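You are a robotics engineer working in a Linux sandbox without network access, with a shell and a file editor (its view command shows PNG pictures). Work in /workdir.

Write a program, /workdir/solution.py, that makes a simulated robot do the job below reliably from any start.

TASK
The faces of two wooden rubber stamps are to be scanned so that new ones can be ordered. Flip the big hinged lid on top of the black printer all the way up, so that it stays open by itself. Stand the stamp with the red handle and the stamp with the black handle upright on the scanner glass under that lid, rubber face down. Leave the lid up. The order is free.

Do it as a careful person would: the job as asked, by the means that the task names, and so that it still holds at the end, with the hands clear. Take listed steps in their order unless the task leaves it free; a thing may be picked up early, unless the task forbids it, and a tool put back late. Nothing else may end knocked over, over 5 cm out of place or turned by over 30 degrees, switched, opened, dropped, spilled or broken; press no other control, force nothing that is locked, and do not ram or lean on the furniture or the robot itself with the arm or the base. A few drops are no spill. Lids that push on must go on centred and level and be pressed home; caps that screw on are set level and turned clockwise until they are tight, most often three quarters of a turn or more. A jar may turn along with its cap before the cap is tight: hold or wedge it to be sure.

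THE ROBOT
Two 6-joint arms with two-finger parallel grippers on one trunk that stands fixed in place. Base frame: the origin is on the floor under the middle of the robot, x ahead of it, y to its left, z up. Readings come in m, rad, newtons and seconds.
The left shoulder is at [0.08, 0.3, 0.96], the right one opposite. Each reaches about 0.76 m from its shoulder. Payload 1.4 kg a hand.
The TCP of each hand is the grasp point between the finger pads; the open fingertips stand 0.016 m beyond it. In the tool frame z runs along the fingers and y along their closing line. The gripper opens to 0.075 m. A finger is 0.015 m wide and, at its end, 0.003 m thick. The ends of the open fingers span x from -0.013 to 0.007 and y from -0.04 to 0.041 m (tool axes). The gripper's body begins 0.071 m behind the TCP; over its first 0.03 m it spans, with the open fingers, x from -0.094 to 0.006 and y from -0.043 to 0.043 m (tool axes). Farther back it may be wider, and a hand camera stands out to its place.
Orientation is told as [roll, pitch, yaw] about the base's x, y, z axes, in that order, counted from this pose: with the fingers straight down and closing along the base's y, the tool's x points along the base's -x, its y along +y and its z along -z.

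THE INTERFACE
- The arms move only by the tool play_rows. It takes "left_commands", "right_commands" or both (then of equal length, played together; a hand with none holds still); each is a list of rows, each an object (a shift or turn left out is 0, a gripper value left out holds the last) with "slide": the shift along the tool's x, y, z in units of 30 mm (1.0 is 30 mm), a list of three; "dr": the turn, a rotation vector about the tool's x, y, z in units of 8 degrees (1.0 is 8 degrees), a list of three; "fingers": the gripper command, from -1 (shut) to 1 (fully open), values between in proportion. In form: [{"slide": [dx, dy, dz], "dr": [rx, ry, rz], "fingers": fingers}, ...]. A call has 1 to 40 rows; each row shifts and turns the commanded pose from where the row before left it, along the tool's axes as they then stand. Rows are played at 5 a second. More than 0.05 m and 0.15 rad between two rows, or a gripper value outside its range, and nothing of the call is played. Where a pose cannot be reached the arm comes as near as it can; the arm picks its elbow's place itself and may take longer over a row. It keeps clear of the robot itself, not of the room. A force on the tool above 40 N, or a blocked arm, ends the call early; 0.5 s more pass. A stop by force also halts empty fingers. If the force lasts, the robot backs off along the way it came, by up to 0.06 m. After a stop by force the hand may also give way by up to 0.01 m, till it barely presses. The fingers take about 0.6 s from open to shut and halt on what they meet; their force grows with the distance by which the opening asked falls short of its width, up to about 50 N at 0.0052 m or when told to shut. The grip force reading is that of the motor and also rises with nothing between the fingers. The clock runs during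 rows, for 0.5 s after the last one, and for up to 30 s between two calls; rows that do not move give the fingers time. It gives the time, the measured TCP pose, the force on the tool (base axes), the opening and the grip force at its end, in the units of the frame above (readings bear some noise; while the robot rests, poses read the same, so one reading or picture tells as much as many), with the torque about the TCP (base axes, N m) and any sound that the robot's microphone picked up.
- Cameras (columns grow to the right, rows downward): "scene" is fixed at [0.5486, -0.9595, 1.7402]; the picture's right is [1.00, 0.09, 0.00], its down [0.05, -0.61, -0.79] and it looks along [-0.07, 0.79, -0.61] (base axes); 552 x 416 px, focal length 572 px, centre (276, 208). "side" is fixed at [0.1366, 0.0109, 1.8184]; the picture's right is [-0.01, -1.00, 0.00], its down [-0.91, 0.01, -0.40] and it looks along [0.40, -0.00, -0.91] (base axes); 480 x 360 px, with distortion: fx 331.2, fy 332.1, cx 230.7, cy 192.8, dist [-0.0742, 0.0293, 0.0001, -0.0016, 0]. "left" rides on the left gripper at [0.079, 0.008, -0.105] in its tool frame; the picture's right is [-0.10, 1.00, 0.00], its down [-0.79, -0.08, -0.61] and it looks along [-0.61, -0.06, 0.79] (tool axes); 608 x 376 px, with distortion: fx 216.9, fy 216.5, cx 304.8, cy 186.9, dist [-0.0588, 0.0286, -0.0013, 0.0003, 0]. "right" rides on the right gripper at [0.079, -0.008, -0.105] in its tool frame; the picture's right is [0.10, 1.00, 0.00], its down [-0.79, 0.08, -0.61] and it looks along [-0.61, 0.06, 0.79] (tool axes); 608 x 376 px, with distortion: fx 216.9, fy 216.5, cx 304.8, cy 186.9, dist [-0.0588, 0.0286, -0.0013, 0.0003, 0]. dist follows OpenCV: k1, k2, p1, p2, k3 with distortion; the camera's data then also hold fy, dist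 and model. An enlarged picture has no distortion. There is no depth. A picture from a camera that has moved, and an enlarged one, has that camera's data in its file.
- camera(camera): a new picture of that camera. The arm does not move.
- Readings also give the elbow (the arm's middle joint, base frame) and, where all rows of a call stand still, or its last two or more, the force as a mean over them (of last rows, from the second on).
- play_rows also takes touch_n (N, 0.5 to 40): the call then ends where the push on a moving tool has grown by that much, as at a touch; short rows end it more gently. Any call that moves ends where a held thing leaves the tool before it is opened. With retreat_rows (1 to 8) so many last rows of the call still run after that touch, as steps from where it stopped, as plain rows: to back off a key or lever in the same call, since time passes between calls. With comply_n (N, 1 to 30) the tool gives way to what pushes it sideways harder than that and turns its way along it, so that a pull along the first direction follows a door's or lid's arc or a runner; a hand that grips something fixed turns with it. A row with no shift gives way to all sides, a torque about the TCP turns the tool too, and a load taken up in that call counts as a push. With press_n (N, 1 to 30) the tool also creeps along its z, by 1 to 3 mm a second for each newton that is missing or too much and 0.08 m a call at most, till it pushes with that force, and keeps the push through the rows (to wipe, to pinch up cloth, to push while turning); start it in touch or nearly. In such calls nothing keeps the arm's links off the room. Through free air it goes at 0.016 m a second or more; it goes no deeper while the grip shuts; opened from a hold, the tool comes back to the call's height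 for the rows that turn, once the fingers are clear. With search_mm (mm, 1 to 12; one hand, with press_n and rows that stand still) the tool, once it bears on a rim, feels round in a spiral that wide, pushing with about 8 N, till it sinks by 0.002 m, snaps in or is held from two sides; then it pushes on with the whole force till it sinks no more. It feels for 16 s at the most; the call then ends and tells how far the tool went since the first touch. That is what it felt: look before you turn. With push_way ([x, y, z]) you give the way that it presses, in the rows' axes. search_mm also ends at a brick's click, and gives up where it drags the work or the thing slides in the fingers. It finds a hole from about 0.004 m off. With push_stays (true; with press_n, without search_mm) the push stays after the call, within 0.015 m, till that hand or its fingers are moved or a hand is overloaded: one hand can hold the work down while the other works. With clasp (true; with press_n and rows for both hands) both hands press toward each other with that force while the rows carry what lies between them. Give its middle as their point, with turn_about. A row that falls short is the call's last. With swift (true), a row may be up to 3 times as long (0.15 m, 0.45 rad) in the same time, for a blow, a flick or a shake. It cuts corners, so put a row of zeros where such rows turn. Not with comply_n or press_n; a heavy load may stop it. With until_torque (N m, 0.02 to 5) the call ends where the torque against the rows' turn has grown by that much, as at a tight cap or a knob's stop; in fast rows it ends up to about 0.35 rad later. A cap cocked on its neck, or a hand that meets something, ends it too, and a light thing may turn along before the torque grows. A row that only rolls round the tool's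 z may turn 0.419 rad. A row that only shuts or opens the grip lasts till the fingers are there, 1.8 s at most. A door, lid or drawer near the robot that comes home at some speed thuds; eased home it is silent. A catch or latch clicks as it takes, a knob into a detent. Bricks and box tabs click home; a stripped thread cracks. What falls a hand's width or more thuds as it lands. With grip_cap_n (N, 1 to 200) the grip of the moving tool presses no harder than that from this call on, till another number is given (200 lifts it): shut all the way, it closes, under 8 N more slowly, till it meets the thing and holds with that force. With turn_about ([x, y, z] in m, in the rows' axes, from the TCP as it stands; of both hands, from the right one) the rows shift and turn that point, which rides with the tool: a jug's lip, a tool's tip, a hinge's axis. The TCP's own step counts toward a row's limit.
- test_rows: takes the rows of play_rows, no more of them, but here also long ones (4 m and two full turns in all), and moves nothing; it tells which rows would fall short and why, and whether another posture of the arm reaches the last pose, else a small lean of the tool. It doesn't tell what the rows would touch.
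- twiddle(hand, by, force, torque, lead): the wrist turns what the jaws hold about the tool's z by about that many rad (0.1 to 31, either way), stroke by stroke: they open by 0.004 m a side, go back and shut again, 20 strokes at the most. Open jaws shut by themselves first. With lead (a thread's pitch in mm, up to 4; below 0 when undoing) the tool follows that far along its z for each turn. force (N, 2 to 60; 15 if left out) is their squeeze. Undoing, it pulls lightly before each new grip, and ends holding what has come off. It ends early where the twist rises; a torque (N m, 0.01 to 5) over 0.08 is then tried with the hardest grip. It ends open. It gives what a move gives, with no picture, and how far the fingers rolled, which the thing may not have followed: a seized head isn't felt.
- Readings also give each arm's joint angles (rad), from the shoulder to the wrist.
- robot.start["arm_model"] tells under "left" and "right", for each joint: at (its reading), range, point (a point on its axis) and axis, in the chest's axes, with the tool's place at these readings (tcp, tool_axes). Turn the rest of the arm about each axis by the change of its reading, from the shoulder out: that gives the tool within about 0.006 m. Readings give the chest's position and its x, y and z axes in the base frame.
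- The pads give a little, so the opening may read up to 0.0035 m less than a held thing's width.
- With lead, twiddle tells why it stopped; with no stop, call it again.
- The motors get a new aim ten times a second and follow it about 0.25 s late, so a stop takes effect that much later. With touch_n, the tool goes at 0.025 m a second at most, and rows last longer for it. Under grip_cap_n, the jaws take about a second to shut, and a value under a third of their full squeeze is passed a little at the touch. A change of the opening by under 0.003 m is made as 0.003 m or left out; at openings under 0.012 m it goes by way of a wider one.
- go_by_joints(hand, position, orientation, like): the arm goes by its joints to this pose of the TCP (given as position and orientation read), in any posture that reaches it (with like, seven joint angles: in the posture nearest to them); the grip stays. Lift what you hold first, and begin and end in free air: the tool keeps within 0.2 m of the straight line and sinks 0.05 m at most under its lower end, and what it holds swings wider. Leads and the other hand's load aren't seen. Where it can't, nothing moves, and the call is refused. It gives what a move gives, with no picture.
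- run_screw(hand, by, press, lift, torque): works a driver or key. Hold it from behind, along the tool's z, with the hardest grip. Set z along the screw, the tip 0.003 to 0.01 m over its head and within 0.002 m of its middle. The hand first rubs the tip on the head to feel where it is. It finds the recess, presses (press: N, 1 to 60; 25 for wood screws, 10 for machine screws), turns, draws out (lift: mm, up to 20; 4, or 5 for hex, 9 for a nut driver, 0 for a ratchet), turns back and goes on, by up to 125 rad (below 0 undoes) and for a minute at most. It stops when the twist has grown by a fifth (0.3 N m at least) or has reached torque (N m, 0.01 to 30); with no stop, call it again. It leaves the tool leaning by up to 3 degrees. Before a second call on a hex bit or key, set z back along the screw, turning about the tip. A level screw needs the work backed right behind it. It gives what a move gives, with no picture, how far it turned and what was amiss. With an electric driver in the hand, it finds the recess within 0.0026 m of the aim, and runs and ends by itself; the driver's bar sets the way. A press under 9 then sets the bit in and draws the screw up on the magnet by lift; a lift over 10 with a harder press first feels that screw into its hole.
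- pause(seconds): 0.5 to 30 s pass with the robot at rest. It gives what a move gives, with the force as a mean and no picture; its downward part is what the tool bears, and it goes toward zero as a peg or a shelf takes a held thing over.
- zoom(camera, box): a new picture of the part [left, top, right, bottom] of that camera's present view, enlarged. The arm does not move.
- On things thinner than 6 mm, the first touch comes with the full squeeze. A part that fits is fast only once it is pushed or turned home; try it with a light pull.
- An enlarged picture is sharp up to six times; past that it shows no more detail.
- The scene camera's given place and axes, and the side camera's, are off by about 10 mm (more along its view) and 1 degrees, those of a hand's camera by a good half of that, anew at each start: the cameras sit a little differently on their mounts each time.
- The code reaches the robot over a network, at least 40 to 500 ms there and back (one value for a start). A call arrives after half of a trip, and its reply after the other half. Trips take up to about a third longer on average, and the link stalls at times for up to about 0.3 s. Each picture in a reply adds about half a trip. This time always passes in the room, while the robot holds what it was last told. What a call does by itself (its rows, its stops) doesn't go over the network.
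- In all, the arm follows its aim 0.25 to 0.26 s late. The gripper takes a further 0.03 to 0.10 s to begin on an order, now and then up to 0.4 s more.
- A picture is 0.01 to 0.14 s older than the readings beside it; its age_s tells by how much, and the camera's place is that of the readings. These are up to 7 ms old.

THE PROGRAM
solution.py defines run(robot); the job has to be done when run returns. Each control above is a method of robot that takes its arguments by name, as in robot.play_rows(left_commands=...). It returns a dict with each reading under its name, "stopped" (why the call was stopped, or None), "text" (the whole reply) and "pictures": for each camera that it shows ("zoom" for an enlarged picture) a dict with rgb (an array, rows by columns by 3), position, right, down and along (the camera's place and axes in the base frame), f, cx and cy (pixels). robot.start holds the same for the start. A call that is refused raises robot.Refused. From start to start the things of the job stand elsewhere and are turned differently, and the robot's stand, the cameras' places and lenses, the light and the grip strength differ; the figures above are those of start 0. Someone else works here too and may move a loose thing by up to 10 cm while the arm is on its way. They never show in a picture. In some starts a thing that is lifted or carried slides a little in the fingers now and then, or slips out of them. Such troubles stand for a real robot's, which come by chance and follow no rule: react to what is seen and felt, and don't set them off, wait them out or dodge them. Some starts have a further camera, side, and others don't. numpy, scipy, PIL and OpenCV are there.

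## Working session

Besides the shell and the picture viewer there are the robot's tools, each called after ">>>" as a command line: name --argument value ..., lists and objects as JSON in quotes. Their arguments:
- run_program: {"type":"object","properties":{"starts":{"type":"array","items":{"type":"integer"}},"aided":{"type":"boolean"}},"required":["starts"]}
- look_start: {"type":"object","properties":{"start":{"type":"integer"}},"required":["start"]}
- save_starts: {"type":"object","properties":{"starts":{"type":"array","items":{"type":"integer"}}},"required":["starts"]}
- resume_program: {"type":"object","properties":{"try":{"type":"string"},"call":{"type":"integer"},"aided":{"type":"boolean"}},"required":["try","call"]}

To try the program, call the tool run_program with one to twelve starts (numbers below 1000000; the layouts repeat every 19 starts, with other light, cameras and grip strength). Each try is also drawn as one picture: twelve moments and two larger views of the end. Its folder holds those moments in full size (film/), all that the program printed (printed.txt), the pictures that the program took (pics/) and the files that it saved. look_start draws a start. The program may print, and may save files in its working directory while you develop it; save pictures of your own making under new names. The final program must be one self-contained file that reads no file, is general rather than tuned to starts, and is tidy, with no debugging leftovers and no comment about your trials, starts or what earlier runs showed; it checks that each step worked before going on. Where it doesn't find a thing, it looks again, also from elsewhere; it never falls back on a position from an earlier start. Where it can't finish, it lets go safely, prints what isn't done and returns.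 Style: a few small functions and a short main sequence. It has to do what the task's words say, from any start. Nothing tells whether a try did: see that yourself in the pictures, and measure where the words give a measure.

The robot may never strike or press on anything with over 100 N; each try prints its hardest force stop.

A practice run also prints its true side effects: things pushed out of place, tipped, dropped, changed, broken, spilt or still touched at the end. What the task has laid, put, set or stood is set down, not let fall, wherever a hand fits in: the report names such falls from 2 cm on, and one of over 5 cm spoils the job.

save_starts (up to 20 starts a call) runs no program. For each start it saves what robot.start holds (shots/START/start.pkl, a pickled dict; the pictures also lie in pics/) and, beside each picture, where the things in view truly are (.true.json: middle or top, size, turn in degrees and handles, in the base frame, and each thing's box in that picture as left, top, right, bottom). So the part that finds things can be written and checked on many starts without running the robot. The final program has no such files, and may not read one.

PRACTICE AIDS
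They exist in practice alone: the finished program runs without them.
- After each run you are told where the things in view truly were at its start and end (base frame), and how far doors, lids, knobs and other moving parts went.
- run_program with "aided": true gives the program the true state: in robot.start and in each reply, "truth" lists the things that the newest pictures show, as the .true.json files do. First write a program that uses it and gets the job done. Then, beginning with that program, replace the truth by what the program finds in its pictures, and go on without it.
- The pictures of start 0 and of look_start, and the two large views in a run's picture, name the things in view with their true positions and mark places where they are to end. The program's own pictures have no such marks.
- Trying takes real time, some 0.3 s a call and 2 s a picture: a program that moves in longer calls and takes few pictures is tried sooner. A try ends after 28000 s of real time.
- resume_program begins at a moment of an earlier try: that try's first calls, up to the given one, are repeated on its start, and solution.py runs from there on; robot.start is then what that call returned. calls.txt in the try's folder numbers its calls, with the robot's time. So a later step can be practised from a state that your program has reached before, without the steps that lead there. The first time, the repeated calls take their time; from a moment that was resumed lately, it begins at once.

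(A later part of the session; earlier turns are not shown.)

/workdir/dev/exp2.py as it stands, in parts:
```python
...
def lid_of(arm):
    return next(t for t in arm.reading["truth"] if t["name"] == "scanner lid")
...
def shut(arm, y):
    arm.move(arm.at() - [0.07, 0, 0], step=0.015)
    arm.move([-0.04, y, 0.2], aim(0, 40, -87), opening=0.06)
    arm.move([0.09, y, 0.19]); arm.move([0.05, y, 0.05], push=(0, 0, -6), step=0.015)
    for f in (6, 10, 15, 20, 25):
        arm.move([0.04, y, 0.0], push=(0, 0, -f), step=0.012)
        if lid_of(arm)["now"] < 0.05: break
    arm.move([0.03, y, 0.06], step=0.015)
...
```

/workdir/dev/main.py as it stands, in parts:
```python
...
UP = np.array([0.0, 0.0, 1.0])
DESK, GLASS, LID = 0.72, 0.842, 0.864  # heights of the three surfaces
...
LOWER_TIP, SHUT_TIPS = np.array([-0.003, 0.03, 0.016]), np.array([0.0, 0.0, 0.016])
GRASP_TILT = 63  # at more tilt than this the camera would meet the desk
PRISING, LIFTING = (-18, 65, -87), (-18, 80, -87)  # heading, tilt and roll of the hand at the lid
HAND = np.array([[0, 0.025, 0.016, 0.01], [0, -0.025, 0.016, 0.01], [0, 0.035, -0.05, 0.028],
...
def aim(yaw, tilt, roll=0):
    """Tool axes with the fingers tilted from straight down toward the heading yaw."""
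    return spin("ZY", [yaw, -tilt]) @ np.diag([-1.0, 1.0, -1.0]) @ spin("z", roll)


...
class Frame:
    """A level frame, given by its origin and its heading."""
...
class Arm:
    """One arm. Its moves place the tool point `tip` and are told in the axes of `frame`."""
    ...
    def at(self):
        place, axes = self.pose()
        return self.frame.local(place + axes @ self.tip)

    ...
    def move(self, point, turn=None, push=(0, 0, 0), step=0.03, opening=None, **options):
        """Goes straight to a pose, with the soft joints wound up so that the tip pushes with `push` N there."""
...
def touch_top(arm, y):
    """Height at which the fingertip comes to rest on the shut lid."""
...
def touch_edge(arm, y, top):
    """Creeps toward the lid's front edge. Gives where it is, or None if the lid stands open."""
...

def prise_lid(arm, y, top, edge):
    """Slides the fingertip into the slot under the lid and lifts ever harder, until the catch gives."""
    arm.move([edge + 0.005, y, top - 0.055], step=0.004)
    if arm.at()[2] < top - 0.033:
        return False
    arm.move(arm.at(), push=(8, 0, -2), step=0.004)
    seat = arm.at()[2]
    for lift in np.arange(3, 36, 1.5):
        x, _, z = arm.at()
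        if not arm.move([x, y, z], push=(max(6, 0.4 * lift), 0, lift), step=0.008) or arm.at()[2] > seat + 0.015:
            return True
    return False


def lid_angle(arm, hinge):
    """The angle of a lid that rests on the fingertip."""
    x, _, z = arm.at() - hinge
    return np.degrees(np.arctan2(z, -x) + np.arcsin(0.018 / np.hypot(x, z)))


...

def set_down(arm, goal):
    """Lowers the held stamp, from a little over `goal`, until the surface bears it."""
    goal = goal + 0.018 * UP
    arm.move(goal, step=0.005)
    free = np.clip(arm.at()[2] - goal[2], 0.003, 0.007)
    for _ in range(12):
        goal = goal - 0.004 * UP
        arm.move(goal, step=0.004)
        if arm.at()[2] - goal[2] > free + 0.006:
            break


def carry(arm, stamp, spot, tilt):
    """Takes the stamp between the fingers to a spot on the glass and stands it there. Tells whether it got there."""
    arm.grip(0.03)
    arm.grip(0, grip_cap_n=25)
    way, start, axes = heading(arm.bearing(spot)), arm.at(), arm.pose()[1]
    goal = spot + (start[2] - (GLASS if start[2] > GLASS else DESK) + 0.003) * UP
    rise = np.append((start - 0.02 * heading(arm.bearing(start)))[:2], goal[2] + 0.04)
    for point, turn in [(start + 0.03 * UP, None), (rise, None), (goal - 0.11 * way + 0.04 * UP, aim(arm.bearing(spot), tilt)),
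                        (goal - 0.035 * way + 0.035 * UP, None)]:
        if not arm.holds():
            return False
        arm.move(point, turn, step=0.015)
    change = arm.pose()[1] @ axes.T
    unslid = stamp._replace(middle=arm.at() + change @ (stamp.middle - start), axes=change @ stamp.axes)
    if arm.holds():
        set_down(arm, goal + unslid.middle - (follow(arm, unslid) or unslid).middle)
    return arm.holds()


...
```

>>> run_program --starts '[2008]' --aided true

```text
start 2008: the program ran to its end; ended at 324 s after 194 calls; force stops 0; side effects: printer lid was not taken as far as it goes; picture: runs/038_start2008/film.png
truly, at the start (base frame, m): scanner lid middle [0.664, -0.12, 0.855], turned to -0.0 degrees (shut 0.0, open 88.0); paid stamp middle [0.402, 0.121, 0.754], turned -138.0 degrees; scanner glass top [0.663, -0.12, 0.842], turned -90.0 degrees; true copy stamp middle [0.499, 0.304, 0.754], turned -42.0 degrees; printer power key middle [0.561, -0.304, 0.864], slid to -0.0 (shut 0.0, open 0.002); printer copy key middle [0.587, -0.304, 0.864], slid to -0.0 (shut 0.0, open 0.002); printer output flap middle [0.535, -0.152, 0.787], turned to 0.0 degrees (shut 0.0, open 88.0); paper slip middle [0.424, -0.145, 0.72], its own corners [[0.415, -0.195, 0.72], [0.474, -0.13, 0.72], [0.434, -0.094, 0.72], [0.375, -0.159, 0.72]], 100% lying open; handwritten note middle [0.545, -0.454, 0.75], its own corners [[0.452, -0.502, 0.75], [0.626, -0.521, 0.75], [0.638, -0.406, 0.75], [0.464, -0.388, 0.75]], 100% lying open; paper cassette middle [0.609, -0.152, 0.734], slid to 0.0 (shut 0.0, open 0.165); wad of copy paper middle [0.623, -0.152, 0.733], turned -90.0 degrees; power strip switch middle [0.667, -0.481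, 0.783], turned to 12.0 degrees (shut -12.0, open 12.0); usb lead middle [0.544, -0.593, 0.768]; printer middle [0.681, -0.152, 0.794], turned -90.0 degrees; printer cord middle [0.73, -0.388, 0.763]; printer plug middle [0.711, -0.471, 0.784], turned 12.0 degrees
truly, at the end (base frame, m): scanner lid middle [0.665, -0.12, 0.855], turned to -0.0 degrees (shut 0.0, open 88.0); paid stamp middle [0.402, 0.121, 0.754], turned -138.0 degrees; scanner glass top [0.664, -0.12, 0.842], turned -90.0 degrees; true copy stamp middle [0.499, 0.304, 0.754], turned -42.0 degrees; printer copy key middle [0.588, -0.304, 0.864], slid to -0.0 (shut 0.0, open 0.002); printer power key middle [0.562, -0.304, 0.864], slid to -0.0 (shut 0.0, open 0.002); printer test page key middle [0.614, -0.304, 0.864], slid to -0.0 (shut 0.0, open 0.002); printer head cleaning key middle [0.64, -0.304, 0.864], slid to -0.0 (shut 0.0, open 0.002); printer output flap middle [0.536, -0.152, 0.787], turned to 0.0 degrees (shut 0.0, open 88.0); printer middle [0.682, -0.152, 0.794], turned -90.0 degrees; paper cassette middle [0.61, -0.152, 0.734], slid to 0.0 (shut 0.0, open 0.165); wad of copy paper middle [0.624, -0.152, 0.733], turned -90.0 degrees; ink port flap middle [0.792, -0.302, 0.871], turned to -0.0 degrees (shut 0.0, open 100.0); paper slip middle [0.424, -0.145, 0.72], its own corners [[0.415, -0.195, 0.72], [0.474, -0.13, 0.72], [0.434, -0.094, 0.72], [0.375, -0.159, 0.72]], 100% lying open; printer cord middle [0.73, -0.388, 0.763]; handwritten note middle [0.545, -0.454, 0.75], its own corners [[0.452, -0.502, 0.75], [0.626, -0.521, 0.75], [0.638, -0.406, 0.75], [0.464, -0.388, 0.75]], 100% lying open
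truly, parts that move: scanner lid turns from 0 (shut) to 88 (open) degrees: -0 at the start, -0 to 5.8 on the way, -0 at the end; printer power key slides from 0 (shut) to 2 (open) mm: -0 at the start, -0 to -0 on the way, -0 at the end; printer copy key slides from 0 (shut) to 2 (open) mm: -0 at the start, -0 to -0 on the way, -0 at the end; printer output flap turns from 0 (shut) to 88 (open) degrees: 0 at the start, 0 to 0 on the way, 0 at the end; paper cassette slides from 0 (shut) to 165 (open) mm: 0 at the start, 0 to 0 on the way, 0 at the end; power strip switch turns from -12 (shut) to 12 (open) degrees: 12 at the start, 12 to 12 on the way, 12 at the end; ink port flap turns from 0 (shut) to 100 (open) degrees: -0 at the start, -0 to -0 on the way, -0 at the end; printer test page key slides from 0 (shut) to 2 (open) mm: -0 at the start, -0 to -0 on the way, -0 at the end
3,8->(-18, 30, -87) (-18, 65, -87) seat [  3.8  -0.  -21.3] lift 0.1(2,6) 0.1(2,6) 0.1(2,6) 0.1(2,5) 0.1(2,5) 0.1(2,5) 0.1(1,4) lid 0.1 at [  4.6 -18.7] 
3,8->(-5, 35, -87) (-18, 65, -87) seat [  4.2   1.6 -21.1] lift 0.1(2,7) 0.1(2,7) 0.1(3,7) 0.1(3,6) 0.1(3,6) 0.1(3,6) 0.1(3,5) lid 0.1 at [  6.1 -17.2] 
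3,8->(10, 55, -30) (-18, 65, -87) seat [  4.2   3.1 -20.9] lift 0.2(2,8) 0.4(2,9) 0.6(2,9) 0.6(1,10) 0.7(1,10) 0.7(1,9) 0.7(0,9) lid 0.7 at [  3.7 -12.9] 
3,8->(10, 40, -40) (-18, 65, -87) seat [  4.    4.5 -21.1] lift 0.1(2,7) 0.3(2,8) 0.4(2,9) 0.4(2,8) 0.4(2,8) 0.3(1,8) 0.3(1,7) lid 0.3 at [  4.5 -15.4] 
3,8->(-18, 40, -45) (-18, 65, -87) seat [  4.    5.4 -21.1] lift 0.1(2,7) 0.2(2,7) 0.3(1,6) 0.2(0,6) 0.2(-0,6) 0.2(-1,5) 0.1(-2,6) lid 0.1 at [  1.2 -16.9] 
3,8->(0, 45, -10) (-18, 65, -87) seat [  4.    6.7 -21.2] lift 0.2(2,8) 0.4(1,8) 0.5(1,9) 0.5(0,8) 0.4(-0,8) 0.0(-1,7) -0.0(-3,18) lid -0.0 at [ 0.1 -4.7] 
3,10->(-5, 35, -90) (-5, 72, -90) seat [  6.    6.7 -18.7] lift 0.2(2,7) 0.3(2,6) 0.4(2,6) 0.4(2,5) 0.5(2,4) 0.5(2,4) 0.5(2,3) lid 0.5 at [  7.7 -17. ] 
3,10->(5, 45, -40) (-18, 75, -87) seat [  5.2   7.8 -20.3] lift 0.4(2,7) 0.9(2,9) 1.3(1,10) 2.9(3,14) 2.9(3,12) 3.0(2,12) 4.5(1,17) lid 4.5 at [ 6.5 -4.9]
```

```bash
cd /workdir && cat > /tmp/tr.py <<'EOF'
def pry(arm, y, pose, lift, fwd, path, n=5):
    out, (x0, _, z0) = [], arm.at()
    arm.move([x0, y, z0], push=(fwd, 0, lift), step=0.008)
    for a, b in zip([pose] + path, path):
        for share in np.arange(1, n + 1) / n:
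            x, _, z = arm.at()
            ok = arm.move([x, y, z], aim(*((1 - share) * np.array(a) + share * np.array(b))), push=(fwd, 0, lift), step=0.008)
            out.append(f"{lid_of(arm)['now']}({1000 * (arm.at()[0] - x0):.0f},{1000 * (arm.at()[2] - z0):.0f})")
            if not ok or arm.at()[2] > z0 + 0.03: return " ".join(out)
    return " ".join(out)
def T(pose, lift, fwd, *path): return (f"{lift},{fwd}->{path}", pose, lambda *a: pry(*a, lift, fwd, list(path)))
TRIALS = [T(PRISING, 3, 10, (-10, 78, -87), (-5, 75, -35)), T(PRISING, 3, 10, (0, 70, -45), (0, 82, -30)), T(PRISING, 3, 10, (0, 82, -35)),
          T(PRISING, 3, 10, (-18, 82, -35)), T((-18, 72, -87), 3, 10, (0, 72, -35)), T((-18, 75, -87), 3, 10, (-5, 75, -35)),
          T((-18, 75, -87), 3, 10, (-18, 75, -35)), T((-18, 80, -87), 3, 10, (-5, 80, -35)), T((-18, 75, -87), 0, 8, (-5, 75, -35))]
EOF
cat dev/main.py dev/exp2.py /tmp/tr.py > solution.py
```

```text
(no output)
```

>>> run_program --starts '[2008]' --aided true

```text
start 2008: the program ran to its end; ended at 452 s after 256 calls; force stops 0; side effects: printer lid was not taken as far as it goes; picture: runs/039_start2008/film.png
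truly, at the start (base frame, m): scanner lid middle [0.664, -0.12, 0.855], turned to -0.0 degrees (shut 0.0, open 88.0); paid stamp middle [0.402, 0.121, 0.754], turned -138.0 degrees; scanner glass top [0.663, -0.12, 0.842], turned -90.0 degrees; true copy stamp middle [0.499, 0.304, 0.754], turned -42.0 degrees; printer power key middle [0.561, -0.304, 0.864], slid to -0.0 (shut 0.0, open 0.002); printer copy key middle [0.587, -0.304, 0.864], slid to -0.0 (shut 0.0, open 0.002); printer output flap middle [0.535, -0.152, 0.787], turned to 0.0 degrees (shut 0.0, open 88.0); paper slip middle [0.424, -0.145, 0.72], its own corners [[0.415, -0.195, 0.72], [0.474, -0.13, 0.72], [0.434, -0.094, 0.72], [0.375, -0.159, 0.72]], 100% lying open; handwritten note middle [0.545, -0.454, 0.75], its own corners [[0.452, -0.502, 0.75], [0.626, -0.521, 0.75], [0.638, -0.406, 0.75], [0.464, -0.388, 0.75]], 100% lying open; paper cassette middle [0.609, -0.152, 0.734], slid to 0.0 (shut 0.0, open 0.165); wad of copy paper middle [0.623, -0.152, 0.733], turned -90.0 degrees; power strip switch middle [0.667, -0.481, 0.783], turned to 12.0 degrees (shut -12.0, open 12.0); usb lead middle [0.544, -0.593, 0.768]; printer middle [0.681, -0.152, 0.794], turned -90.0 degrees; printer cord middle [0.73, -0.388, 0.763]; printer plug middle [0.711, -0.471, 0.784], turned 12.0 degrees
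truly, at the end (base frame, m): scanner lid middle [0.668, -0.12, 0.855], turned to -0.0 degrees (shut 0.0, open 88.0); paid stamp middle [0.402, 0.121, 0.754], turned -138.0 degrees; scanner glass top [0.667, -0.121, 0.842], turned -90.0 degrees; true copy stamp middle [0.499, 0.304, 0.754], turned -42.0 degrees; printer copy key middle [0.592, -0.305, 0.864], slid to -0.0 (shut 0.0, open 0.002); printer power key middle [0.566, -0.305, 0.864], slid to -0.0 (shut 0.0, open 0.002); printer test page key middle [0.618, -0.305, 0.864], slid to -0.0 (shut 0.0, open 0.002); printer head cleaning key middle [0.644, -0.305, 0.864], slid to -0.0 (shut 0.0, open 0.002); printer output flap middle [0.54, -0.153, 0.787], turned to 0.0 degrees (shut 0.0, open 88.0); printer middle [0.686, -0.152, 0.794], turned -90.0 degrees; paper cassette middle [0.614, -0.153, 0.734], slid to 0.0 (shut 0.0, open 0.165); wad of copy paper middle [0.628, -0.153, 0.733], turned -90.0 degrees; ink port flap middle [0.796, -0.302, 0.871], turned to -0.0 degrees (shut 0.0, open 100.0); paper slip middle [0.424, -0.145, 0.72], its own corners [[0.415, -0.195, 0.72], [0.474, -0.13, 0.72], [0.434, -0.094, 0.72], [0.375, -0.159, 0.72]], 100% lying open; printer cord middle [0.735, -0.389, 0.763]; handwritten note middle [0.545, -0.454, 0.75], its own corners [[0.452, -0.502, 0.75], [0.626, -0.521, 0.75], [0.638, -0.406, 0.75], [0.464, -0.388, 0.75]], 100% lying open
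truly, parts that move: scanner lid turns from 0 (shut) to 88 (open) degrees: -0 at the start, -0 to 6.8 on the way, -0 at the end; printer power key slides from 0 (shut) to 2 (open) mm: -0 at the start, -0 to -0 on the way, -0 at the end; printer copy key slides from 0 (shut) to 2 (open) mm: -0 at the start, -0 to -0 on the way, -0 at the end; printer output flap turns from 0 (shut) to 88 (open) degrees: 0 at the start, 0 to 0 on the way, 0 at the end; paper cassette slides from 0 (shut) to 165 (open) mm: 0 at the start, 0 to 0 on the way, 0 at the end; power strip switch turns from -12 (shut) to 12 (open) degrees: 12 at the start, 12 to 12 on the way, 12 at the end; ink port flap turns from 0 (shut) to 100 (open) degrees: -0 at the start, -0 to -0 on the way, -0 at the end; printer test page key slides from 0 (shut) to 2 (open) mm: -0 at the start, -0 to -0 on the way, -0 at the end
3,10->((-10, 78, -87), (-5, 75, -35)) (-18, 65, -87) seat [  4.3   0.3 -21.1] lift 0.0(0,3) 0.0(1,3) 0.0(1,4) 0.0(1,4) 0.0(1,5) 0.3(2,6) 0.9(1,8) 1.4(1,10) 2.6(3,15) 2.6(3,15) lid 2.6 at [ 6.4 -7.7] 
3,10->((0, 70, -45), (0, 82, -30)) (-18, 65, -87) seat [  4.1   0.8 -20.8] lift 0.2(0,3) 0.4(1,5) 0.6(-0,6) 0.8(-1,8) 1.0(-1,9) 1.0(-2,9) 1.1(-2,9) 1.1(-3,9) 1.1(-3,10) 1.1(-3,10) lid 1.1 at [  3.2 -12.5] 
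3,10->((0, 82, -35),) (-18, 65, -87) seat [  4.4   1.8 -21.1] lift 0.2(0,4) 0.5(0,6) 0.8(-1,7) 1.0(-2,9) 1.1(-3,10) lid 1.1 at [  3.4 -12.7] 
3,10->((-18, 82, -35),) (-18, 65, -87) seat [  4.2   2.8 -21. ] lift 0.2(0,3) 0.5(0,4) 0.7(-0,5) 0.9(-1,6) 1.0(-1,8) lid 1.0 at [  5.4 -14.9] 
3,10->((0, 72, -35),) (-18, 72, -87) seat [  4.7   5.5 -20.2] lift 0.5(0,4) 1.0(-1,6) 2.8(2,11) 2.9(2,12) 3.4(2,13) lid 3.4 at [10.1 -9. ] 
3,10->((-5, 75, -35),) (-18, 75, -87) seat [  4.9   3.6 -19.7] lift 0.6(0,4) 1.1(-0,6) 2.8(3,11) 3.0(3,11) 3.5(3,12) lid 3.5 at [11.6 -9.3] 
3,10->((-18, 75, -35),) (-18, 75, -87) seat [  0.1   1.5 -22. ] lift 0.1(3,5) 0.3(3,6) 0.4(2,6) 0.5(2,6) 0.5(1,6) lid 0.5 at [  6.  -17.3] 
3,10->((-5, 80, -35),) (-18, 80, -87) seat [  4.9   3.8 -18.8] lift 0.6(1,4) 3.1(3,12) 3.2(5,10) 3.6(5,11) 4.2(5,12) lid 4.2 at [15.8 -8.4] 
0,8->((-5, 75, -35),) (-18, 75, -87) seat [  4.5   2.7 -19.4] lift 0.4(-0,2) 0.7(-1,4) 1.0(-2,5) 1.2(-3,6) 1.3(-3,7) lid 1.3 at [  5.8 -13.6]
```

```bash
cd /workdir && python3 - <<'EOF'
s=open('dev/main.py').read()
def rep(a,b):
    global s
    assert s.count(a)==1,(a,s.count(a))
    s=s.replace(a,b)
rep('''PRISING, LIFTING = (-18, 65, -87), (-18, 80, -87)  # heading, tilt and roll of the hand at the lid''',
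    '''SEEKING, LIFTING, TWISTED = (-18, 65, -87), (-18, 80, -87), (-5, 80, -35)  # heading, tilt and roll of the hand at the lid''')
s=s.replace("PRISING","SEEKING")
a=s.index("def prise_lid"); b=s.index("def lid_angle")
s=s[:a]+'''def prise_lid(arm, y, top, edge):
    """Slides the fingertip into the slot under the lid and twists it there, so that the catch gives without a jerk."""
    arm.move([edge + 0.005, y, top - 0.055], step=0.004)
    if arm.at()[2] < top - 0.033:
        return False
    arm.move(arm.at(), push=(8, 0, -2), step=0.004)
    seat = arm.at()[2]
    for lift in np.arange(3, 14, 1.5):
        for pose, push in (LIFTING, (10, 0, 2)), (TWISTED, (10, 0, 3)), (TWISTED, (8, 0, lift)):
            x, _, z = arm.at()
            arm.move([x, y, z], aim(*pose), push=push, step=0.008)
            if arm.at()[2] > seat + 0.025:
                return True
    arm.move(arm.at(), aim(*LIFTING), step=0.008)
    return False


'''+s[b:]
a=s.index("def set_down"); b=s.index("def carry")
s=s[:a]+'''def set_down(arm, goal):
    """Lowers the held stamp toward `goal`, and past it, until the surface bears it and the hand no longer follows."""
    arm.move(goal + 0.018 * UP, step=0.005)
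    arm.move(goal - 0.006 * UP, step=0.003)
    for depth in np.arange(0.01, 0.04, 0.004):
        before = arm.at()[2]
        arm.move(goal - depth * UP, step=0.004)
        if before - arm.at()[2] < 0.0015 and arm.at()[2] - arm.goal[2] > 0.013:
            break


'''+s[b:]
open('dev/main.py','w').write(s)
EOF
cat > dev/exp3.py <<'EOF'

def run(robot):
    arm = Arm(robot, "right")
    piv = lid_of(arm)["pivot"]
    arm.move([0.42, -0.2, 0.97], aim(0, 50, -45), opening=0.06)
    arm.frame, arm.tip = Frame([piv[0] - 0.255 + 0.006, piv[1] + 0.032, LID], 0), LOWER_TIP
    middle = np.interp(arm.frame.origin[0], [0.49, 0.59], [-0.04, -0.085])
    top = touch_top(arm, middle)
    for y, yaw in (middle, 0), (middle - 0.015, 3), (middle + 0.015, -3):
        arm.frame = Frame(arm.frame.origin, yaw)
        edge = touch_edge(arm, y, top)
        out, play = [], arm.play
        def spy(*a, **k):
            ok = play(*a, **k); p = 1000 * (arm.at() - [edge, y, top])
            out.append(f"{lid_of(arm)['now']}({p[0]:.0f},{p[2]:.0f})" + ("" if ok else "STOP")); return ok
        arm.play = spy; ok = prise_lid(arm, y, top, edge); arm.play = play
        print(ok, " ".join(out))
        shut(arm, y)
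EOF
sed '/^def run/,$d' dev/exp2.py | cat dev/main.py - dev/exp3.py > solution.py
```

```text
(no output)
```

>>> run_program --starts '[2008,2007,62,75,69]' --aided true

```text
start 2008: the program ran to its end; ended at 228 s after 115 calls; force stops 0; side effects: printer lid was not taken as far as it goes; picture: runs/040_start2008/film.png
truly, at the start (base frame, m): scanner lid middle [0.664, -0.12, 0.855], turned to -0.0 degrees (shut 0.0, open 88.0); paid stamp middle [0.402, 0.121, 0.754], turned -138.0 degrees; scanner glass top [0.663, -0.12, 0.842], turned -90.0 degrees; true copy stamp middle [0.499, 0.304, 0.754], turned -42.0 degrees; printer power key middle [0.561, -0.304, 0.864], slid to -0.0 (shut 0.0, open 0.002); printer copy key middle [0.587, -0.304, 0.864], slid to -0.0 (shut 0.0, open 0.002); printer output flap middle [0.535, -0.152, 0.787], turned to 0.0 degrees (shut 0.0, open 88.0); paper slip middle [0.424, -0.145, 0.72], its own corners [[0.415, -0.195, 0.72], [0.474, -0.13, 0.72], [0.434, -0.094, 0.72], [0.375, -0.159, 0.72]], 100% lying open; handwritten note middle [0.545, -0.454, 0.75], its own corners [[0.452, -0.502, 0.75], [0.626, -0.521, 0.75], [0.638, -0.406, 0.75], [0.464, -0.388, 0.75]], 100% lying open; paper cassette middle [0.609, -0.152, 0.734], slid to 0.0 (shut 0.0, open 0.165); wad of copy paper middle [0.623, -0.152, 0.733], turned -90.0 degrees; power strip switch middle [0.667, -0.481, 0.783], turned to 12.0 degrees (shut -12.0, open 12.0); usb lead middle [0.544, -0.593, 0.768]; printer middle [0.681, -0.152, 0.794], turned -90.0 degrees; printer cord middle [0.73, -0.388, 0.763]; printer plug middle [0.711, -0.471, 0.784], turned 12.0 degrees
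truly, at the end (base frame, m): scanner lid middle [0.671, -0.12, 0.855], turned to -0.0 degrees (shut 0.0, open 88.0); paid stamp middle [0.402, 0.121, 0.754], turned -138.0 degrees; scanner glass top [0.67, -0.121, 0.842], turned -89.0 degrees; true copy stamp middle [0.499, 0.304, 0.754], turned -42.0 degrees; printer power key middle [0.571, -0.306, 0.864], slid to -0.0 (shut 0.0, open 0.002); printer output flap middle [0.543, -0.154, 0.787], turned to 0.0 degrees (shut 0.0, open 88.0); printer middle [0.689, -0.153, 0.794], turned -89.0 degrees; paper cassette middle [0.617, -0.153, 0.734], slid to 0.0 (shut 0.0, open 0.165); wad of copy paper middle [0.631, -0.153, 0.733], turned -89.0 degrees; ink port flap middle [0.801, -0.301, 0.871], turned to -0.0 degrees (shut 0.0, open 100.0); paper slip middle [0.424, -0.145, 0.72], its own corners [[0.415, -0.195, 0.72], [0.474, -0.13, 0.72], [0.434, -0.094, 0.72], [0.375, -0.159, 0.72]], 100% lying open; printer cord middle [0.737, -0.386, 0.763]; handwritten note middle [0.545, -0.454, 0.75], its own corners [[0.452, -0.502, 0.75], [0.626, -0.52, 0.75], [0.638, -0.406, 0.75], [0.464, -0.388, 0.75]], 100% lying open; power strip switch middle [0.667, -0.475, 0.783], turned to 12.0 degrees (shut -12.0, open 12.0); printer plug middle [0.712, -0.468, 0.784], turned 9.0 degrees; power strip middle [0.711, -0.468, 0.765], turned 9.0 degrees
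truly, parts that move: scanner lid turns from 0 (shut) to 88 (open) degrees: -0 at the start, -0 to 8.5 on the way, -0 at the end; printer power key slides from 0 (shut) to 2 (open) mm: -0 at the start, -0 to -0 on the way, -0 at the end; printer copy key slides from 0 (shut) to 2 (open) mm: -0 at the start, -0 to -0 on the way, -0 at the end; printer output flap turns from 0 (shut) to 88 (open) degrees: 0 at the start, 0 to 0 on the way, 0 at the end; paper cassette slides from 0 (shut) to 165 (open) mm: 0 at the start, 0 to 0 on the way, 0 at the end; power strip switch turns from -12 (shut) to 12 (open) degrees: 12 at the start, 12 to 12 on the way, 12 at the end; ink port flap turns from 0 (shut) to 100 (open) degrees: -0 at the start, -0 to -0 on the way, -0 at the end
True -0.0(4,-24) 0.0(4,-21) -0.0(6,-18) 2.7(10,-8) 2.7(11,-5) 2.7(12,-6) 2.7(12,-5) 2.7(11,-5) 2.8(12,-5) 2.8(12,-5) 2.8(12,-4) 3.7(12,-1) 3.7(12,-1) 3.8(12,1) 5.9(13,8)
True -0.0(4,-23) 0.0(4,-20) -0.0(6,-17) 2.7(3,-8) 2.6(2,-7) 2.6(4,-6) 2.6(4,-5) 2.6(4,-5) 3.0(4,-4) 3.0(4,-4) 3.0(4,-3) 3.9(5,-0) 3.9(4,0) 4.1(4,2) 5.6(5,7)
True -0.0(4,-24) 0.0(4,-21) 0.0(6,-18) 1.3(4,-12) 1.3(3,-12) 1.2(5,-12) 1.4(4,-11) 1.4(4,-10) 2.9(11,-7) 4.2(12,-7) 4.4(12,-6) 5.2(12,3) 5.1(12,-4) 6.4(14,3) 8.5(13,17)

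start 2007: the program ran to its end; ended at 147 s after 78 calls; force stops 0; side effects: printer lid was not taken as far as it goes; picture: runs/040_start2007/film.png
truly, at the start (base frame, m): scanner lid middle [0.614, -0.07, 0.855], turned to -0.0 degrees (shut 0.0, open 88.0); paid stamp middle [0.348, 0.164, 0.754], turned -153.0 degrees; scanner glass top [0.613, -0.07, 0.842], turned -90.0 degrees; true copy stamp middle [0.504, 0.362, 0.754], turned -147.0 degrees; printer power key middle [0.511, -0.254, 0.864], slid to -0.0 (shut 0.0, open 0.002); printer copy key middle [0.537, -0.254, 0.864], slid to -0.0 (shut 0.0, open 0.002); printer test page key middle [0.563, -0.254, 0.864], slid to -0.0 (shut 0.0, open 0.002); printer head cleaning key middle [0.589, -0.254, 0.864], slid to -0.0 (shut 0.0, open 0.002); handwritten note middle [0.495, -0.404, 0.75], its own corners [[0.402, -0.452, 0.75], [0.576, -0.471, 0.75], [0.588, -0.356, 0.75], [0.414, -0.338, 0.75]], 100% lying open; printer output flap middle [0.485, -0.102, 0.787], turned to 0.0 degrees (shut 0.0, open 88.0); paper slip middle [0.374, -0.095, 0.72], its own corners [[0.365, -0.145, 0.72], [0.424, -0.08, 0.72], [0.384, -0.044, 0.72], [0.325, -0.109, 0.72]], 100% lying open; power strip switch middle [0.617, -0.431, 0.783], turned to 12.0 degrees (shut -12.0, open 12.0); usb lead middle [0.494, -0.543, 0.768]; paper cassette middle [0.559, -0.102, 0.734], slid to 0.0 (shut 0.0, open 0.165); wad of copy paper middle [0.573, -0.102, 0.733], turned -90.0 degrees; printer plug middle [0.661, -0.421, 0.784], turned 12.0 degrees
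truly, at the end (base frame, m): scanner lid middle [0.613, -0.07, 0.855], turned to -0.0 degrees (shut 0.0, open 88.0); paid stamp middle [0.348, 0.164, 0.754], turned -153.0 degrees; scanner glass top [0.612, -0.07, 0.842], turned -90.0 degrees; true copy stamp middle [0.504, 0.362, 0.754], turned -147.0 degrees; printer output flap middle [0.485, -0.102, 0.787], turned to 0.0 degrees (shut 0.0, open 88.0); printer middle [0.63, -0.102, 0.794], turned -90.0 degrees; paper cassette middle [0.559, -0.102, 0.734], slid to 0.0 (shut 0.0, open 0.165); wad of copy paper middle [0.572, -0.102, 0.733], turned -90.0 degrees; ink port flap middle [0.74, -0.252, 0.871], turned to -0.0 degrees (shut 0.0, open 100.0); paper slip middle [0.374, -0.095, 0.72], its own corners [[0.365, -0.145, 0.72], [0.424, -0.08, 0.72], [0.384, -0.044, 0.72], [0.325, -0.109, 0.72]], 100% lying open; document folder middle [0.67, 0.24, 0.726], turned 3.0 degrees; printer cord middle [0.679, -0.339, 0.763]; handwritten note middle [0.495, -0.404, 0.75], its own corners [[0.402, -0.452, 0.75], [0.576, -0.471, 0.75], [0.588, -0.356, 0.75], [0.414, -0.338, 0.75]], 100% lying open; power strip switch middle [0.617, -0.431, 0.783], turned to 12.0 degrees (shut -12.0, open 12.0); printer plug middle [0.661, -0.421, 0.784], turned 12.0 degrees; computer plug middle [0.707, -0.412, 0.784], turned 12.0 degrees
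truly, parts that move: scanner lid turns from 0 (shut) to 88 (open) degrees: -0 at the start, -0 to 12.2 on the way, -0 at the end; printer power key slides from 0 (shut) to 2 (open) mm: -0 at the start, -0 to -0 on the way, -0 at the end; printer copy key slides from 0 (shut) to 2 (open) mm: -0 at the start, -0 to -0 on the way, -0 at the end; printer test page key slides from 0 (shut) to 2 (open) mm: -0 at the start, -0 to -0 on the way, -0 at the end; printer head cleaning key slides from 0 (shut) to 2 (open) mm: -0 at the start, -0 to -0 on the way, -0 at the end; printer output flap turns from 0 (shut) to 88 (open) degrees: 0 at the start, 0 to 0 on the way, 0 at the end; power strip switch turns from -12 (shut) to 12 (open) degrees: 12 at the start, 12 to 12 on the way, 12 at the end; paper cassette slides from 0 (shut) to 165 (open) mm: 0 at the start, 0 to 0 on the way, 0 at the end
True -0.0(3,-23) 0.0(4,-20) 0.1(7,-16) 5.1(15,-0) 5.1(15,1) 5.3(24,4) 11.2(31,18)
True -0.0(3,-23) 0.0(4,-19) 0.1(6,-15) 4.9(14,1) 4.9(14,2) 5.3(23,5) 12.0(30,23)
True -0.0(3,-25) 0.0(4,-21) 0.1(6,-18) 4.8(13,-2) 4.8(13,-1) 5.0(24,1) 10.9(30,15)

start 62: the program ran to its end; ended at 189 s after 109 calls; force stops 0; side effects: printer lid was not taken as far as it goes; picture: runs/040_start62/film.png
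truly, at the start (base frame, m): scanner lid middle [0.714, -0.07, 0.855], turned to -0.0 degrees (shut 0.0, open 88.0); paid stamp middle [0.593, 0.191, 0.754], turned 108.0 degrees; scanner glass top [0.713, -0.07, 0.842], turned -90.0 degrees; true copy stamp middle [0.501, 0.214, 0.754], turned -96.0 degrees; printer power key middle [0.611, -0.254, 0.864], slid to -0.0 (shut 0.0, open 0.002); printer copy key middle [0.637, -0.254, 0.864], slid to -0.0 (shut 0.0, open 0.002); handwritten note middle [0.595, -0.404, 0.75], its own corners [[0.502, -0.452, 0.75], [0.676, -0.471, 0.75], [0.688, -0.356, 0.75], [0.514, -0.338, 0.75]], 100% lying open; printer test page key middle [0.663, -0.254, 0.864], slid to -0.0 (shut 0.0, open 0.002); paper slip middle [0.474, -0.095, 0.72], its own corners [[0.465, -0.145, 0.72], [0.524, -0.08, 0.72], [0.484, -0.044, 0.72], [0.425, -0.109, 0.72]], 100% lying open; printer output flap middle [0.585, -0.102, 0.787], turned to 0.0 degrees (shut 0.0, open 88.0); printer head cleaning key middle [0.689, -0.254, 0.864], slid to -0.0 (shut 0.0, open 0.002); usb lead middle [0.594, -0.543, 0.768]; power strip switch middle [0.717, -0.431, 0.783], turned to 12.0 degrees (shut -12.0, open 12.0); paper cassette middle [0.659, -0.102, 0.734], slid to 0.0 (shut 0.0, open 0.165); calculator zero key middle [0.511, -0.637, 0.781], slid to -0.0 (shut 0.0, open 0.002); wad of copy paper middle [0.673, -0.102, 0.733], turned -90.0 degrees
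truly, at the end (base frame, m): scanner lid middle [0.72, -0.071, 0.855], turned to -0.0 degrees (shut 0.0, open 88.0); paid stamp middle [0.593, 0.191, 0.754], turned 108.0 degrees; scanner glass top [0.719, -0.071, 0.842], turned -89.0 degrees; true copy stamp middle [0.501, 0.214, 0.754], turned -96.0 degrees; printer power key middle [0.62, -0.257, 0.864], slid to -0.0 (shut 0.0, open 0.002); printer copy key middle [0.646, -0.257, 0.864], slid to -0.0 (shut 0.0, open 0.002); printer test page key middle [0.672, -0.256, 0.864], slid to -0.0 (shut 0.0, open 0.002); printer head cleaning key middle [0.698, -0.256, 0.864], slid to -0.0 (shut 0.0, open 0.002); printer output flap middle [0.592, -0.106, 0.787], turned to 0.0 degrees (shut 0.0, open 88.0); printer middle [0.737, -0.103, 0.794], turned -89.0 degrees; paper cassette middle [0.666, -0.104, 0.734], slid to 0.0 (shut 0.0, open 0.165); wad of copy paper middle [0.679, -0.104, 0.733], turned -89.0 degrees; ink port flap middle [0.85, -0.251, 0.871], turned to -0.0 degrees (shut 0.0, open 100.0); paper slip middle [0.474, -0.095, 0.72], its own corners [[0.465, -0.145, 0.72], [0.524, -0.08, 0.72], [0.484, -0.044, 0.72], [0.425, -0.109, 0.72]], 100% lying open; printer cord middle [0.787, -0.336, 0.763]; handwritten note middle [0.595, -0.404, 0.75], its own corners [[0.502, -0.452, 0.75], [0.676, -0.47, 0.75], [0.688, -0.356, 0.75], [0.514, -0.338, 0.75]], 100% lying open
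truly, parts that move: scanner lid turns from 0 (shut) to 88 (open) degrees: -0 at the start, -0 to 10.7 on the way, -0 at the end; printer power key slides from 0 (shut) to 2 (open) mm: -0 at the start, -0 to -0 on the way, -0 at the end; printer copy key slides from 0 (shut) to 2 (open) mm: -0 at the start, -0 to -0 on the way, -0 at the end; printer test page key slides from 0 (shut) to 2 (open) mm: -0 at the start, -0 to -0 on the way, -0 at the end; printer output flap turns from 0 (shut) to 88 (open) degrees: 0 at the start, 0 to 0 on the way, 0 at the end; printer head cleaning key slides from 0 (shut) to 2 (open) mm: -0 at the start, -0 to -0 on the way, -0 at the end; power strip switch turns from -12 (shut) to 12 (open) degrees: 12 at the start, 12 to 12 on the way, 12 at the end; paper cassette slides from 0 (shut) to 165 (open) mm: 0 at the start, 0 to 0 on the way, 0 at the end
True 0.0(3,-24) 0.0(4,-21) -0.0(4,-17) 2.7(11,-6) 2.7(11,-5) 2.8(16,-6) 4.3(19,-6) 4.3(19,-6) 4.5(17,1) 4.4(19,-5) 4.5(19,-4) 6.1(17,7)
True 0.0(3,-23) 0.0(4,-20) -0.0(4,-16) 2.7(2,-8) 2.7(2,-7) 3.0(9,-5) 4.3(12,-5) 4.4(12,-5) 4.5(10,1) 4.6(12,-4) 5.1(12,-1) 6.2(11,8)
True -0.0(3,-24) 0.0(4,-22) -0.0(4,-18) 1.2(3,-11) 1.2(2,-11) 1.1(3,-13) 1.2(3,-11) 1.2(3,-10) 3.0(9,-7) 4.2(11,-6) 4.3(11,-5) 4.8(8,-10)STOP 4.8(11,-4) 6.0(12,4)

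start 75: the program ran to its end; ended at 206 s after 113 calls; force stops 0; side effects: printer lid was not taken as far as it goes; picture: runs/040_start75/film.png
truly, at the start (base frame, m): scanner lid middle [0.714, -0.07, 0.855], turned to -0.0 degrees (shut 0.0, open 88.0); paid stamp middle [0.399, 0.13, 0.754], turned 163.0 degrees; scanner glass top [0.713, -0.07, 0.842], turned -90.0 degrees; true copy stamp middle [0.473, 0.164, 0.754], turned 128.0 degrees; printer power key middle [0.611, -0.254, 0.864], slid to -0.0 (shut 0.0, open 0.002); printer copy key middle [0.637, -0.254, 0.864], slid to -0.0 (shut 0.0, open 0.002); handwritten note middle [0.595, -0.404, 0.75], its own corners [[0.502, -0.452, 0.75], [0.676, -0.471, 0.75], [0.688, -0.356, 0.75], [0.514, -0.338, 0.75]], 100% lying open; printer test page key middle [0.663, -0.254, 0.864], slid to -0.0 (shut 0.0, open 0.002); paper slip middle [0.474, -0.095, 0.72], its own corners [[0.465, -0.145, 0.72], [0.524, -0.08, 0.72], [0.484, -0.044, 0.72], [0.425, -0.109, 0.72]], 100% lying open; printer output flap middle [0.585, -0.102, 0.787], turned to 0.0 degrees (shut 0.0, open 88.0); printer head cleaning key middle [0.689, -0.254, 0.864], slid to -0.0 (shut 0.0, open 0.002); usb lead middle [0.594, -0.543, 0.768]; power strip switch middle [0.717, -0.431, 0.783], turned to 12.0 degrees (shut -12.0, open 12.0); paper cassette middle [0.659, -0.102, 0.734], slid to 0.0 (shut 0.0, open 0.165); calculator zero key middle [0.511, -0.637, 0.781], slid to -0.0 (shut 0.0, open 0.002); wad of copy paper middle [0.673, -0.102, 0.733], turned -90.0 degrees
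truly, at the end (base frame, m): scanner lid middle [0.72, -0.071, 0.855], turned to -0.0 degrees (shut 0.0, open 88.0); paid stamp middle [0.399, 0.13, 0.754], turned 163.0 degrees; scanner glass top [0.719, -0.071, 0.842], turned -89.0 degrees; true copy stamp middle [0.473, 0.164, 0.754], turned 128.0 degrees; printer power key middle [0.62, -0.257, 0.864], slid to -0.0 (shut 0.0, open 0.002); printer copy key middle [0.646, -0.257, 0.864], slid to -0.0 (shut 0.0, open 0.002); printer test page key middle [0.672, -0.256, 0.864], slid to -0.0 (shut 0.0, open 0.002); printer head cleaning key middle [0.698, -0.256, 0.864], slid to -0.0 (shut 0.0, open 0.002); printer output flap middle [0.592, -0.106, 0.787], turned to 0.0 degrees (shut 0.0, open 88.0); printer middle [0.738, -0.103, 0.794], turned -89.0 degrees; paper cassette middle [0.666, -0.104, 0.734], slid to 0.0 (shut 0.0, open 0.165); wad of copy paper middle [0.68, -0.104, 0.733], turned -89.0 degrees; ink port flap middle [0.85, -0.251, 0.871], turned to -0.0 degrees (shut 0.0, open 100.0); paper slip middle [0.474, -0.095, 0.72], its own corners [[0.465, -0.145, 0.72], [0.524, -0.08, 0.72], [0.484, -0.044, 0.72], [0.425, -0.109, 0.72]], 100% lying open; printer cord middle [0.788, -0.337, 0.763]; handwritten note middle [0.595, -0.404, 0.75], its own corners [[0.502, -0.452, 0.75], [0.676, -0.47, 0.75], [0.688, -0.356, 0.75], [0.514, -0.338, 0.75]], 100% lying open
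truly, parts that move: scanner lid turns from 0 (shut) to 88 (open) degrees: -0 at the start, -0 to 10.5 on the way, -0 at the end; printer power key slides from 0 (shut) to 2 (open) mm: -0 at the start, -0 to -0 on the way, -0 at the end; printer copy key slides from 0 (shut) to 2 (open) mm: -0 at the start, -0 to -0 on the way, -0 at the end; printer test page key slides from 0 (shut) to 2 (open) mm: -0 at the start, -0 to -0 on the way, -0 at the end; printer output flap turns from 0 (shut) to 88 (open) degrees: 0 at the start, 0 to 0 on the way, 0 at the end; printer head cleaning key slides from 0 (shut) to 2 (open) mm: -0 at the start, -0 to -0 on the way, -0 at the end; power strip switch turns from -12 (shut) to 12 (open) degrees: 12 at the start, 12 to 12 on the way, 12 at the end; paper cassette slides from 0 (shut) to 165 (open) mm: 0 at the start, 0 to 0 on the way, 0 at the end
True 0.0(3,-23) 0.0(4,-22) 0.1(7,-21) 3.1(12,-16) 3.1(12,-16) 3.2(15,-10) 5.3(17,-10) 5.4(18,-9) 5.6(16,1) 7.9(18,1) 8.2(19,3) 10.3(18,21)
True 0.0(3,-24) 0.0(4,-22) 0.1(7,-21) 2.5(12,-15) 2.5(12,-15) 2.6(12,-11) 2.5(12,-14) 2.6(12,-14) 2.9(12,-9) 2.8(12,-14) 2.9(12,-12) 4.0(12,-4) 3.5(12,-10) 5.1(14,-2) 6.9(14,8)
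True 0.0(3,-23) 0.0(3,-21) 0.0(6,-20) 2.7(6,-18) 2.7(5,-18) 2.8(13,-11) 4.9(15,-12) 5.0(15,-11) 5.3(14,0) 7.1(15,-2) 7.5(16,0) 10.5(15,22)

start 69: the program ran to its end; ended at 160 s after 87 calls; force stops 0; side effects: printer lid was not taken as far as it goes; picture: runs/040_start69/film.png
truly, at the start (base frame, m): scanner lid middle [0.614, -0.07, 0.855], turned to -0.0 degrees (shut 0.0, open 88.0); paid stamp middle [0.348, 0.164, 0.754], turned -153.0 degrees; scanner glass top [0.613, -0.07, 0.842], turned -90.0 degrees; true copy stamp middle [0.504, 0.362, 0.754], turned -147.0 degrees; printer power key middle [0.511, -0.254, 0.864], slid to -0.0 (shut 0.0, open 0.002); printer copy key middle [0.537, -0.254, 0.864], slid to -0.0 (shut 0.0, open 0.002); printer test page key middle [0.563, -0.254, 0.864], slid to -0.0 (shut 0.0, open 0.002); handwritten note middle [0.495, -0.404, 0.75], its own corners [[0.402, -0.452, 0.75], [0.576, -0.471, 0.75], [0.588, -0.356, 0.75], [0.414, -0.338, 0.75]], 100% lying open; printer head cleaning key middle [0.589, -0.254, 0.864], slid to -0.0 (shut 0.0, open 0.002); printer output flap middle [0.485, -0.102, 0.787], turned to 0.0 degrees (shut 0.0, open 88.0); paper slip middle [0.374, -0.095, 0.72], its own corners [[0.365, -0.145, 0.72], [0.424, -0.08, 0.72], [0.384, -0.044, 0.72], [0.325, -0.109, 0.72]], 100% lying open; power strip switch middle [0.617, -0.431, 0.783], turned to 12.0 degrees (shut -12.0, open 12.0); usb lead middle [0.494, -0.543, 0.768]; paper cassette middle [0.559, -0.102, 0.734], slid to 0.0 (shut 0.0, open 0.165); wad of copy paper middle [0.573, -0.102, 0.733], turned -90.0 degrees; printer plug middle [0.661, -0.421, 0.784], turned 12.0 degrees
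truly, at the end (base frame, m): scanner lid middle [0.616, -0.07, 0.855], turned to -0.0 degrees (shut 0.0, open 88.0); paid stamp middle [0.348, 0.164, 0.754], turned -153.0 degrees; scanner glass top [0.615, -0.07, 0.842], turned -90.0 degrees; true copy stamp middle [0.504, 0.362, 0.754], turned -147.0 degrees; printer output flap middle [0.487, -0.102, 0.787], turned to 0.0 degrees (shut 0.0, open 88.0); printer copy key middle [0.538, -0.254, 0.864], slid to -0.0 (shut 0.0, open 0.002); printer power key middle [0.512, -0.254, 0.864], slid to -0.0 (shut 0.0, open 0.002); printer test page key middle [0.564, -0.254, 0.864], slid to -0.0 (shut 0.0, open 0.002); printer head cleaning key middle [0.59, -0.254, 0.864], slid to -0.0 (shut 0.0, open 0.002); printer middle [0.633, -0.102, 0.794], turned -90.0 degrees; paper cassette middle [0.561, -0.102, 0.734], slid to 0.0 (shut 0.0, open 0.165); wad of copy paper middle [0.575, -0.102, 0.733], turned -90.0 degrees; ink port flap middle [0.742, -0.252, 0.871], turned to -0.0 degrees (shut 0.0, open 100.0); paper slip middle [0.374, -0.095, 0.72], its own corners [[0.365, -0.145, 0.72], [0.424, -0.08, 0.72], [0.384, -0.044, 0.72], [0.325, -0.109, 0.72]], 100% lying open; document folder middle [0.67, 0.24, 0.726], turned 3.0 degrees; printer cord middle [0.681, -0.339, 0.763]
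truly, parts that move: scanner lid turns from 0 (shut) to 88 (open) degrees: -0 at the start, -0 to 12.4 on the way, -0 at the end; printer power key slides from 0 (shut) to 2 (open) mm: -0 at the start, -0 to -0 on the way, -0 at the end; printer copy key slides from 0 (shut) to 2 (open) mm: -0 at the start, -0 to -0 on the way, -0 at the end; printer test page key slides from 0 (shut) to 2 (open) mm: -0 at the start, -0 to -0 on the way, -0 at the end; printer head cleaning key slides from 0 (shut) to 2 (open) mm: -0 at the start, -0 to -0 on the way, -0 at the end; printer output flap turns from 0 (shut) to 88 (open) degrees: 0 at the start, 0 to 0 on the way, 0 at the end; power strip switch turns from -12 (shut) to 12 (open) degrees: 12 at the start, 12 to 12 on the way, 12 at the end; paper cassette slides from 0 (shut) to 165 (open) mm: 0 at the start, 0 to 0 on the way, 0 at the end
True -0.0(3,-23) 0.0(4,-20) 0.0(5,-16) 4.2(12,-1) 4.3(12,-0) 4.3(10,1) 4.3(12,-1) 4.3(13,-0) 4.3(10,1) 4.3(12,-0) 4.3(13,1) 4.7(10,3) 4.6(12,1) 5.4(14,6)
True -0.0(1,-22) 0.0(2,-19) 0.1(4,-15) 4.9(13,0) 4.9(13,1) 5.1(23,4) 12.2(32,22)
True -0.0(3,-25) 0.0(4,-21) 0.1(6,-17) 4.8(14,-2) 4.9(14,-1) 5.1(24,2) 11.1(30,16)
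```

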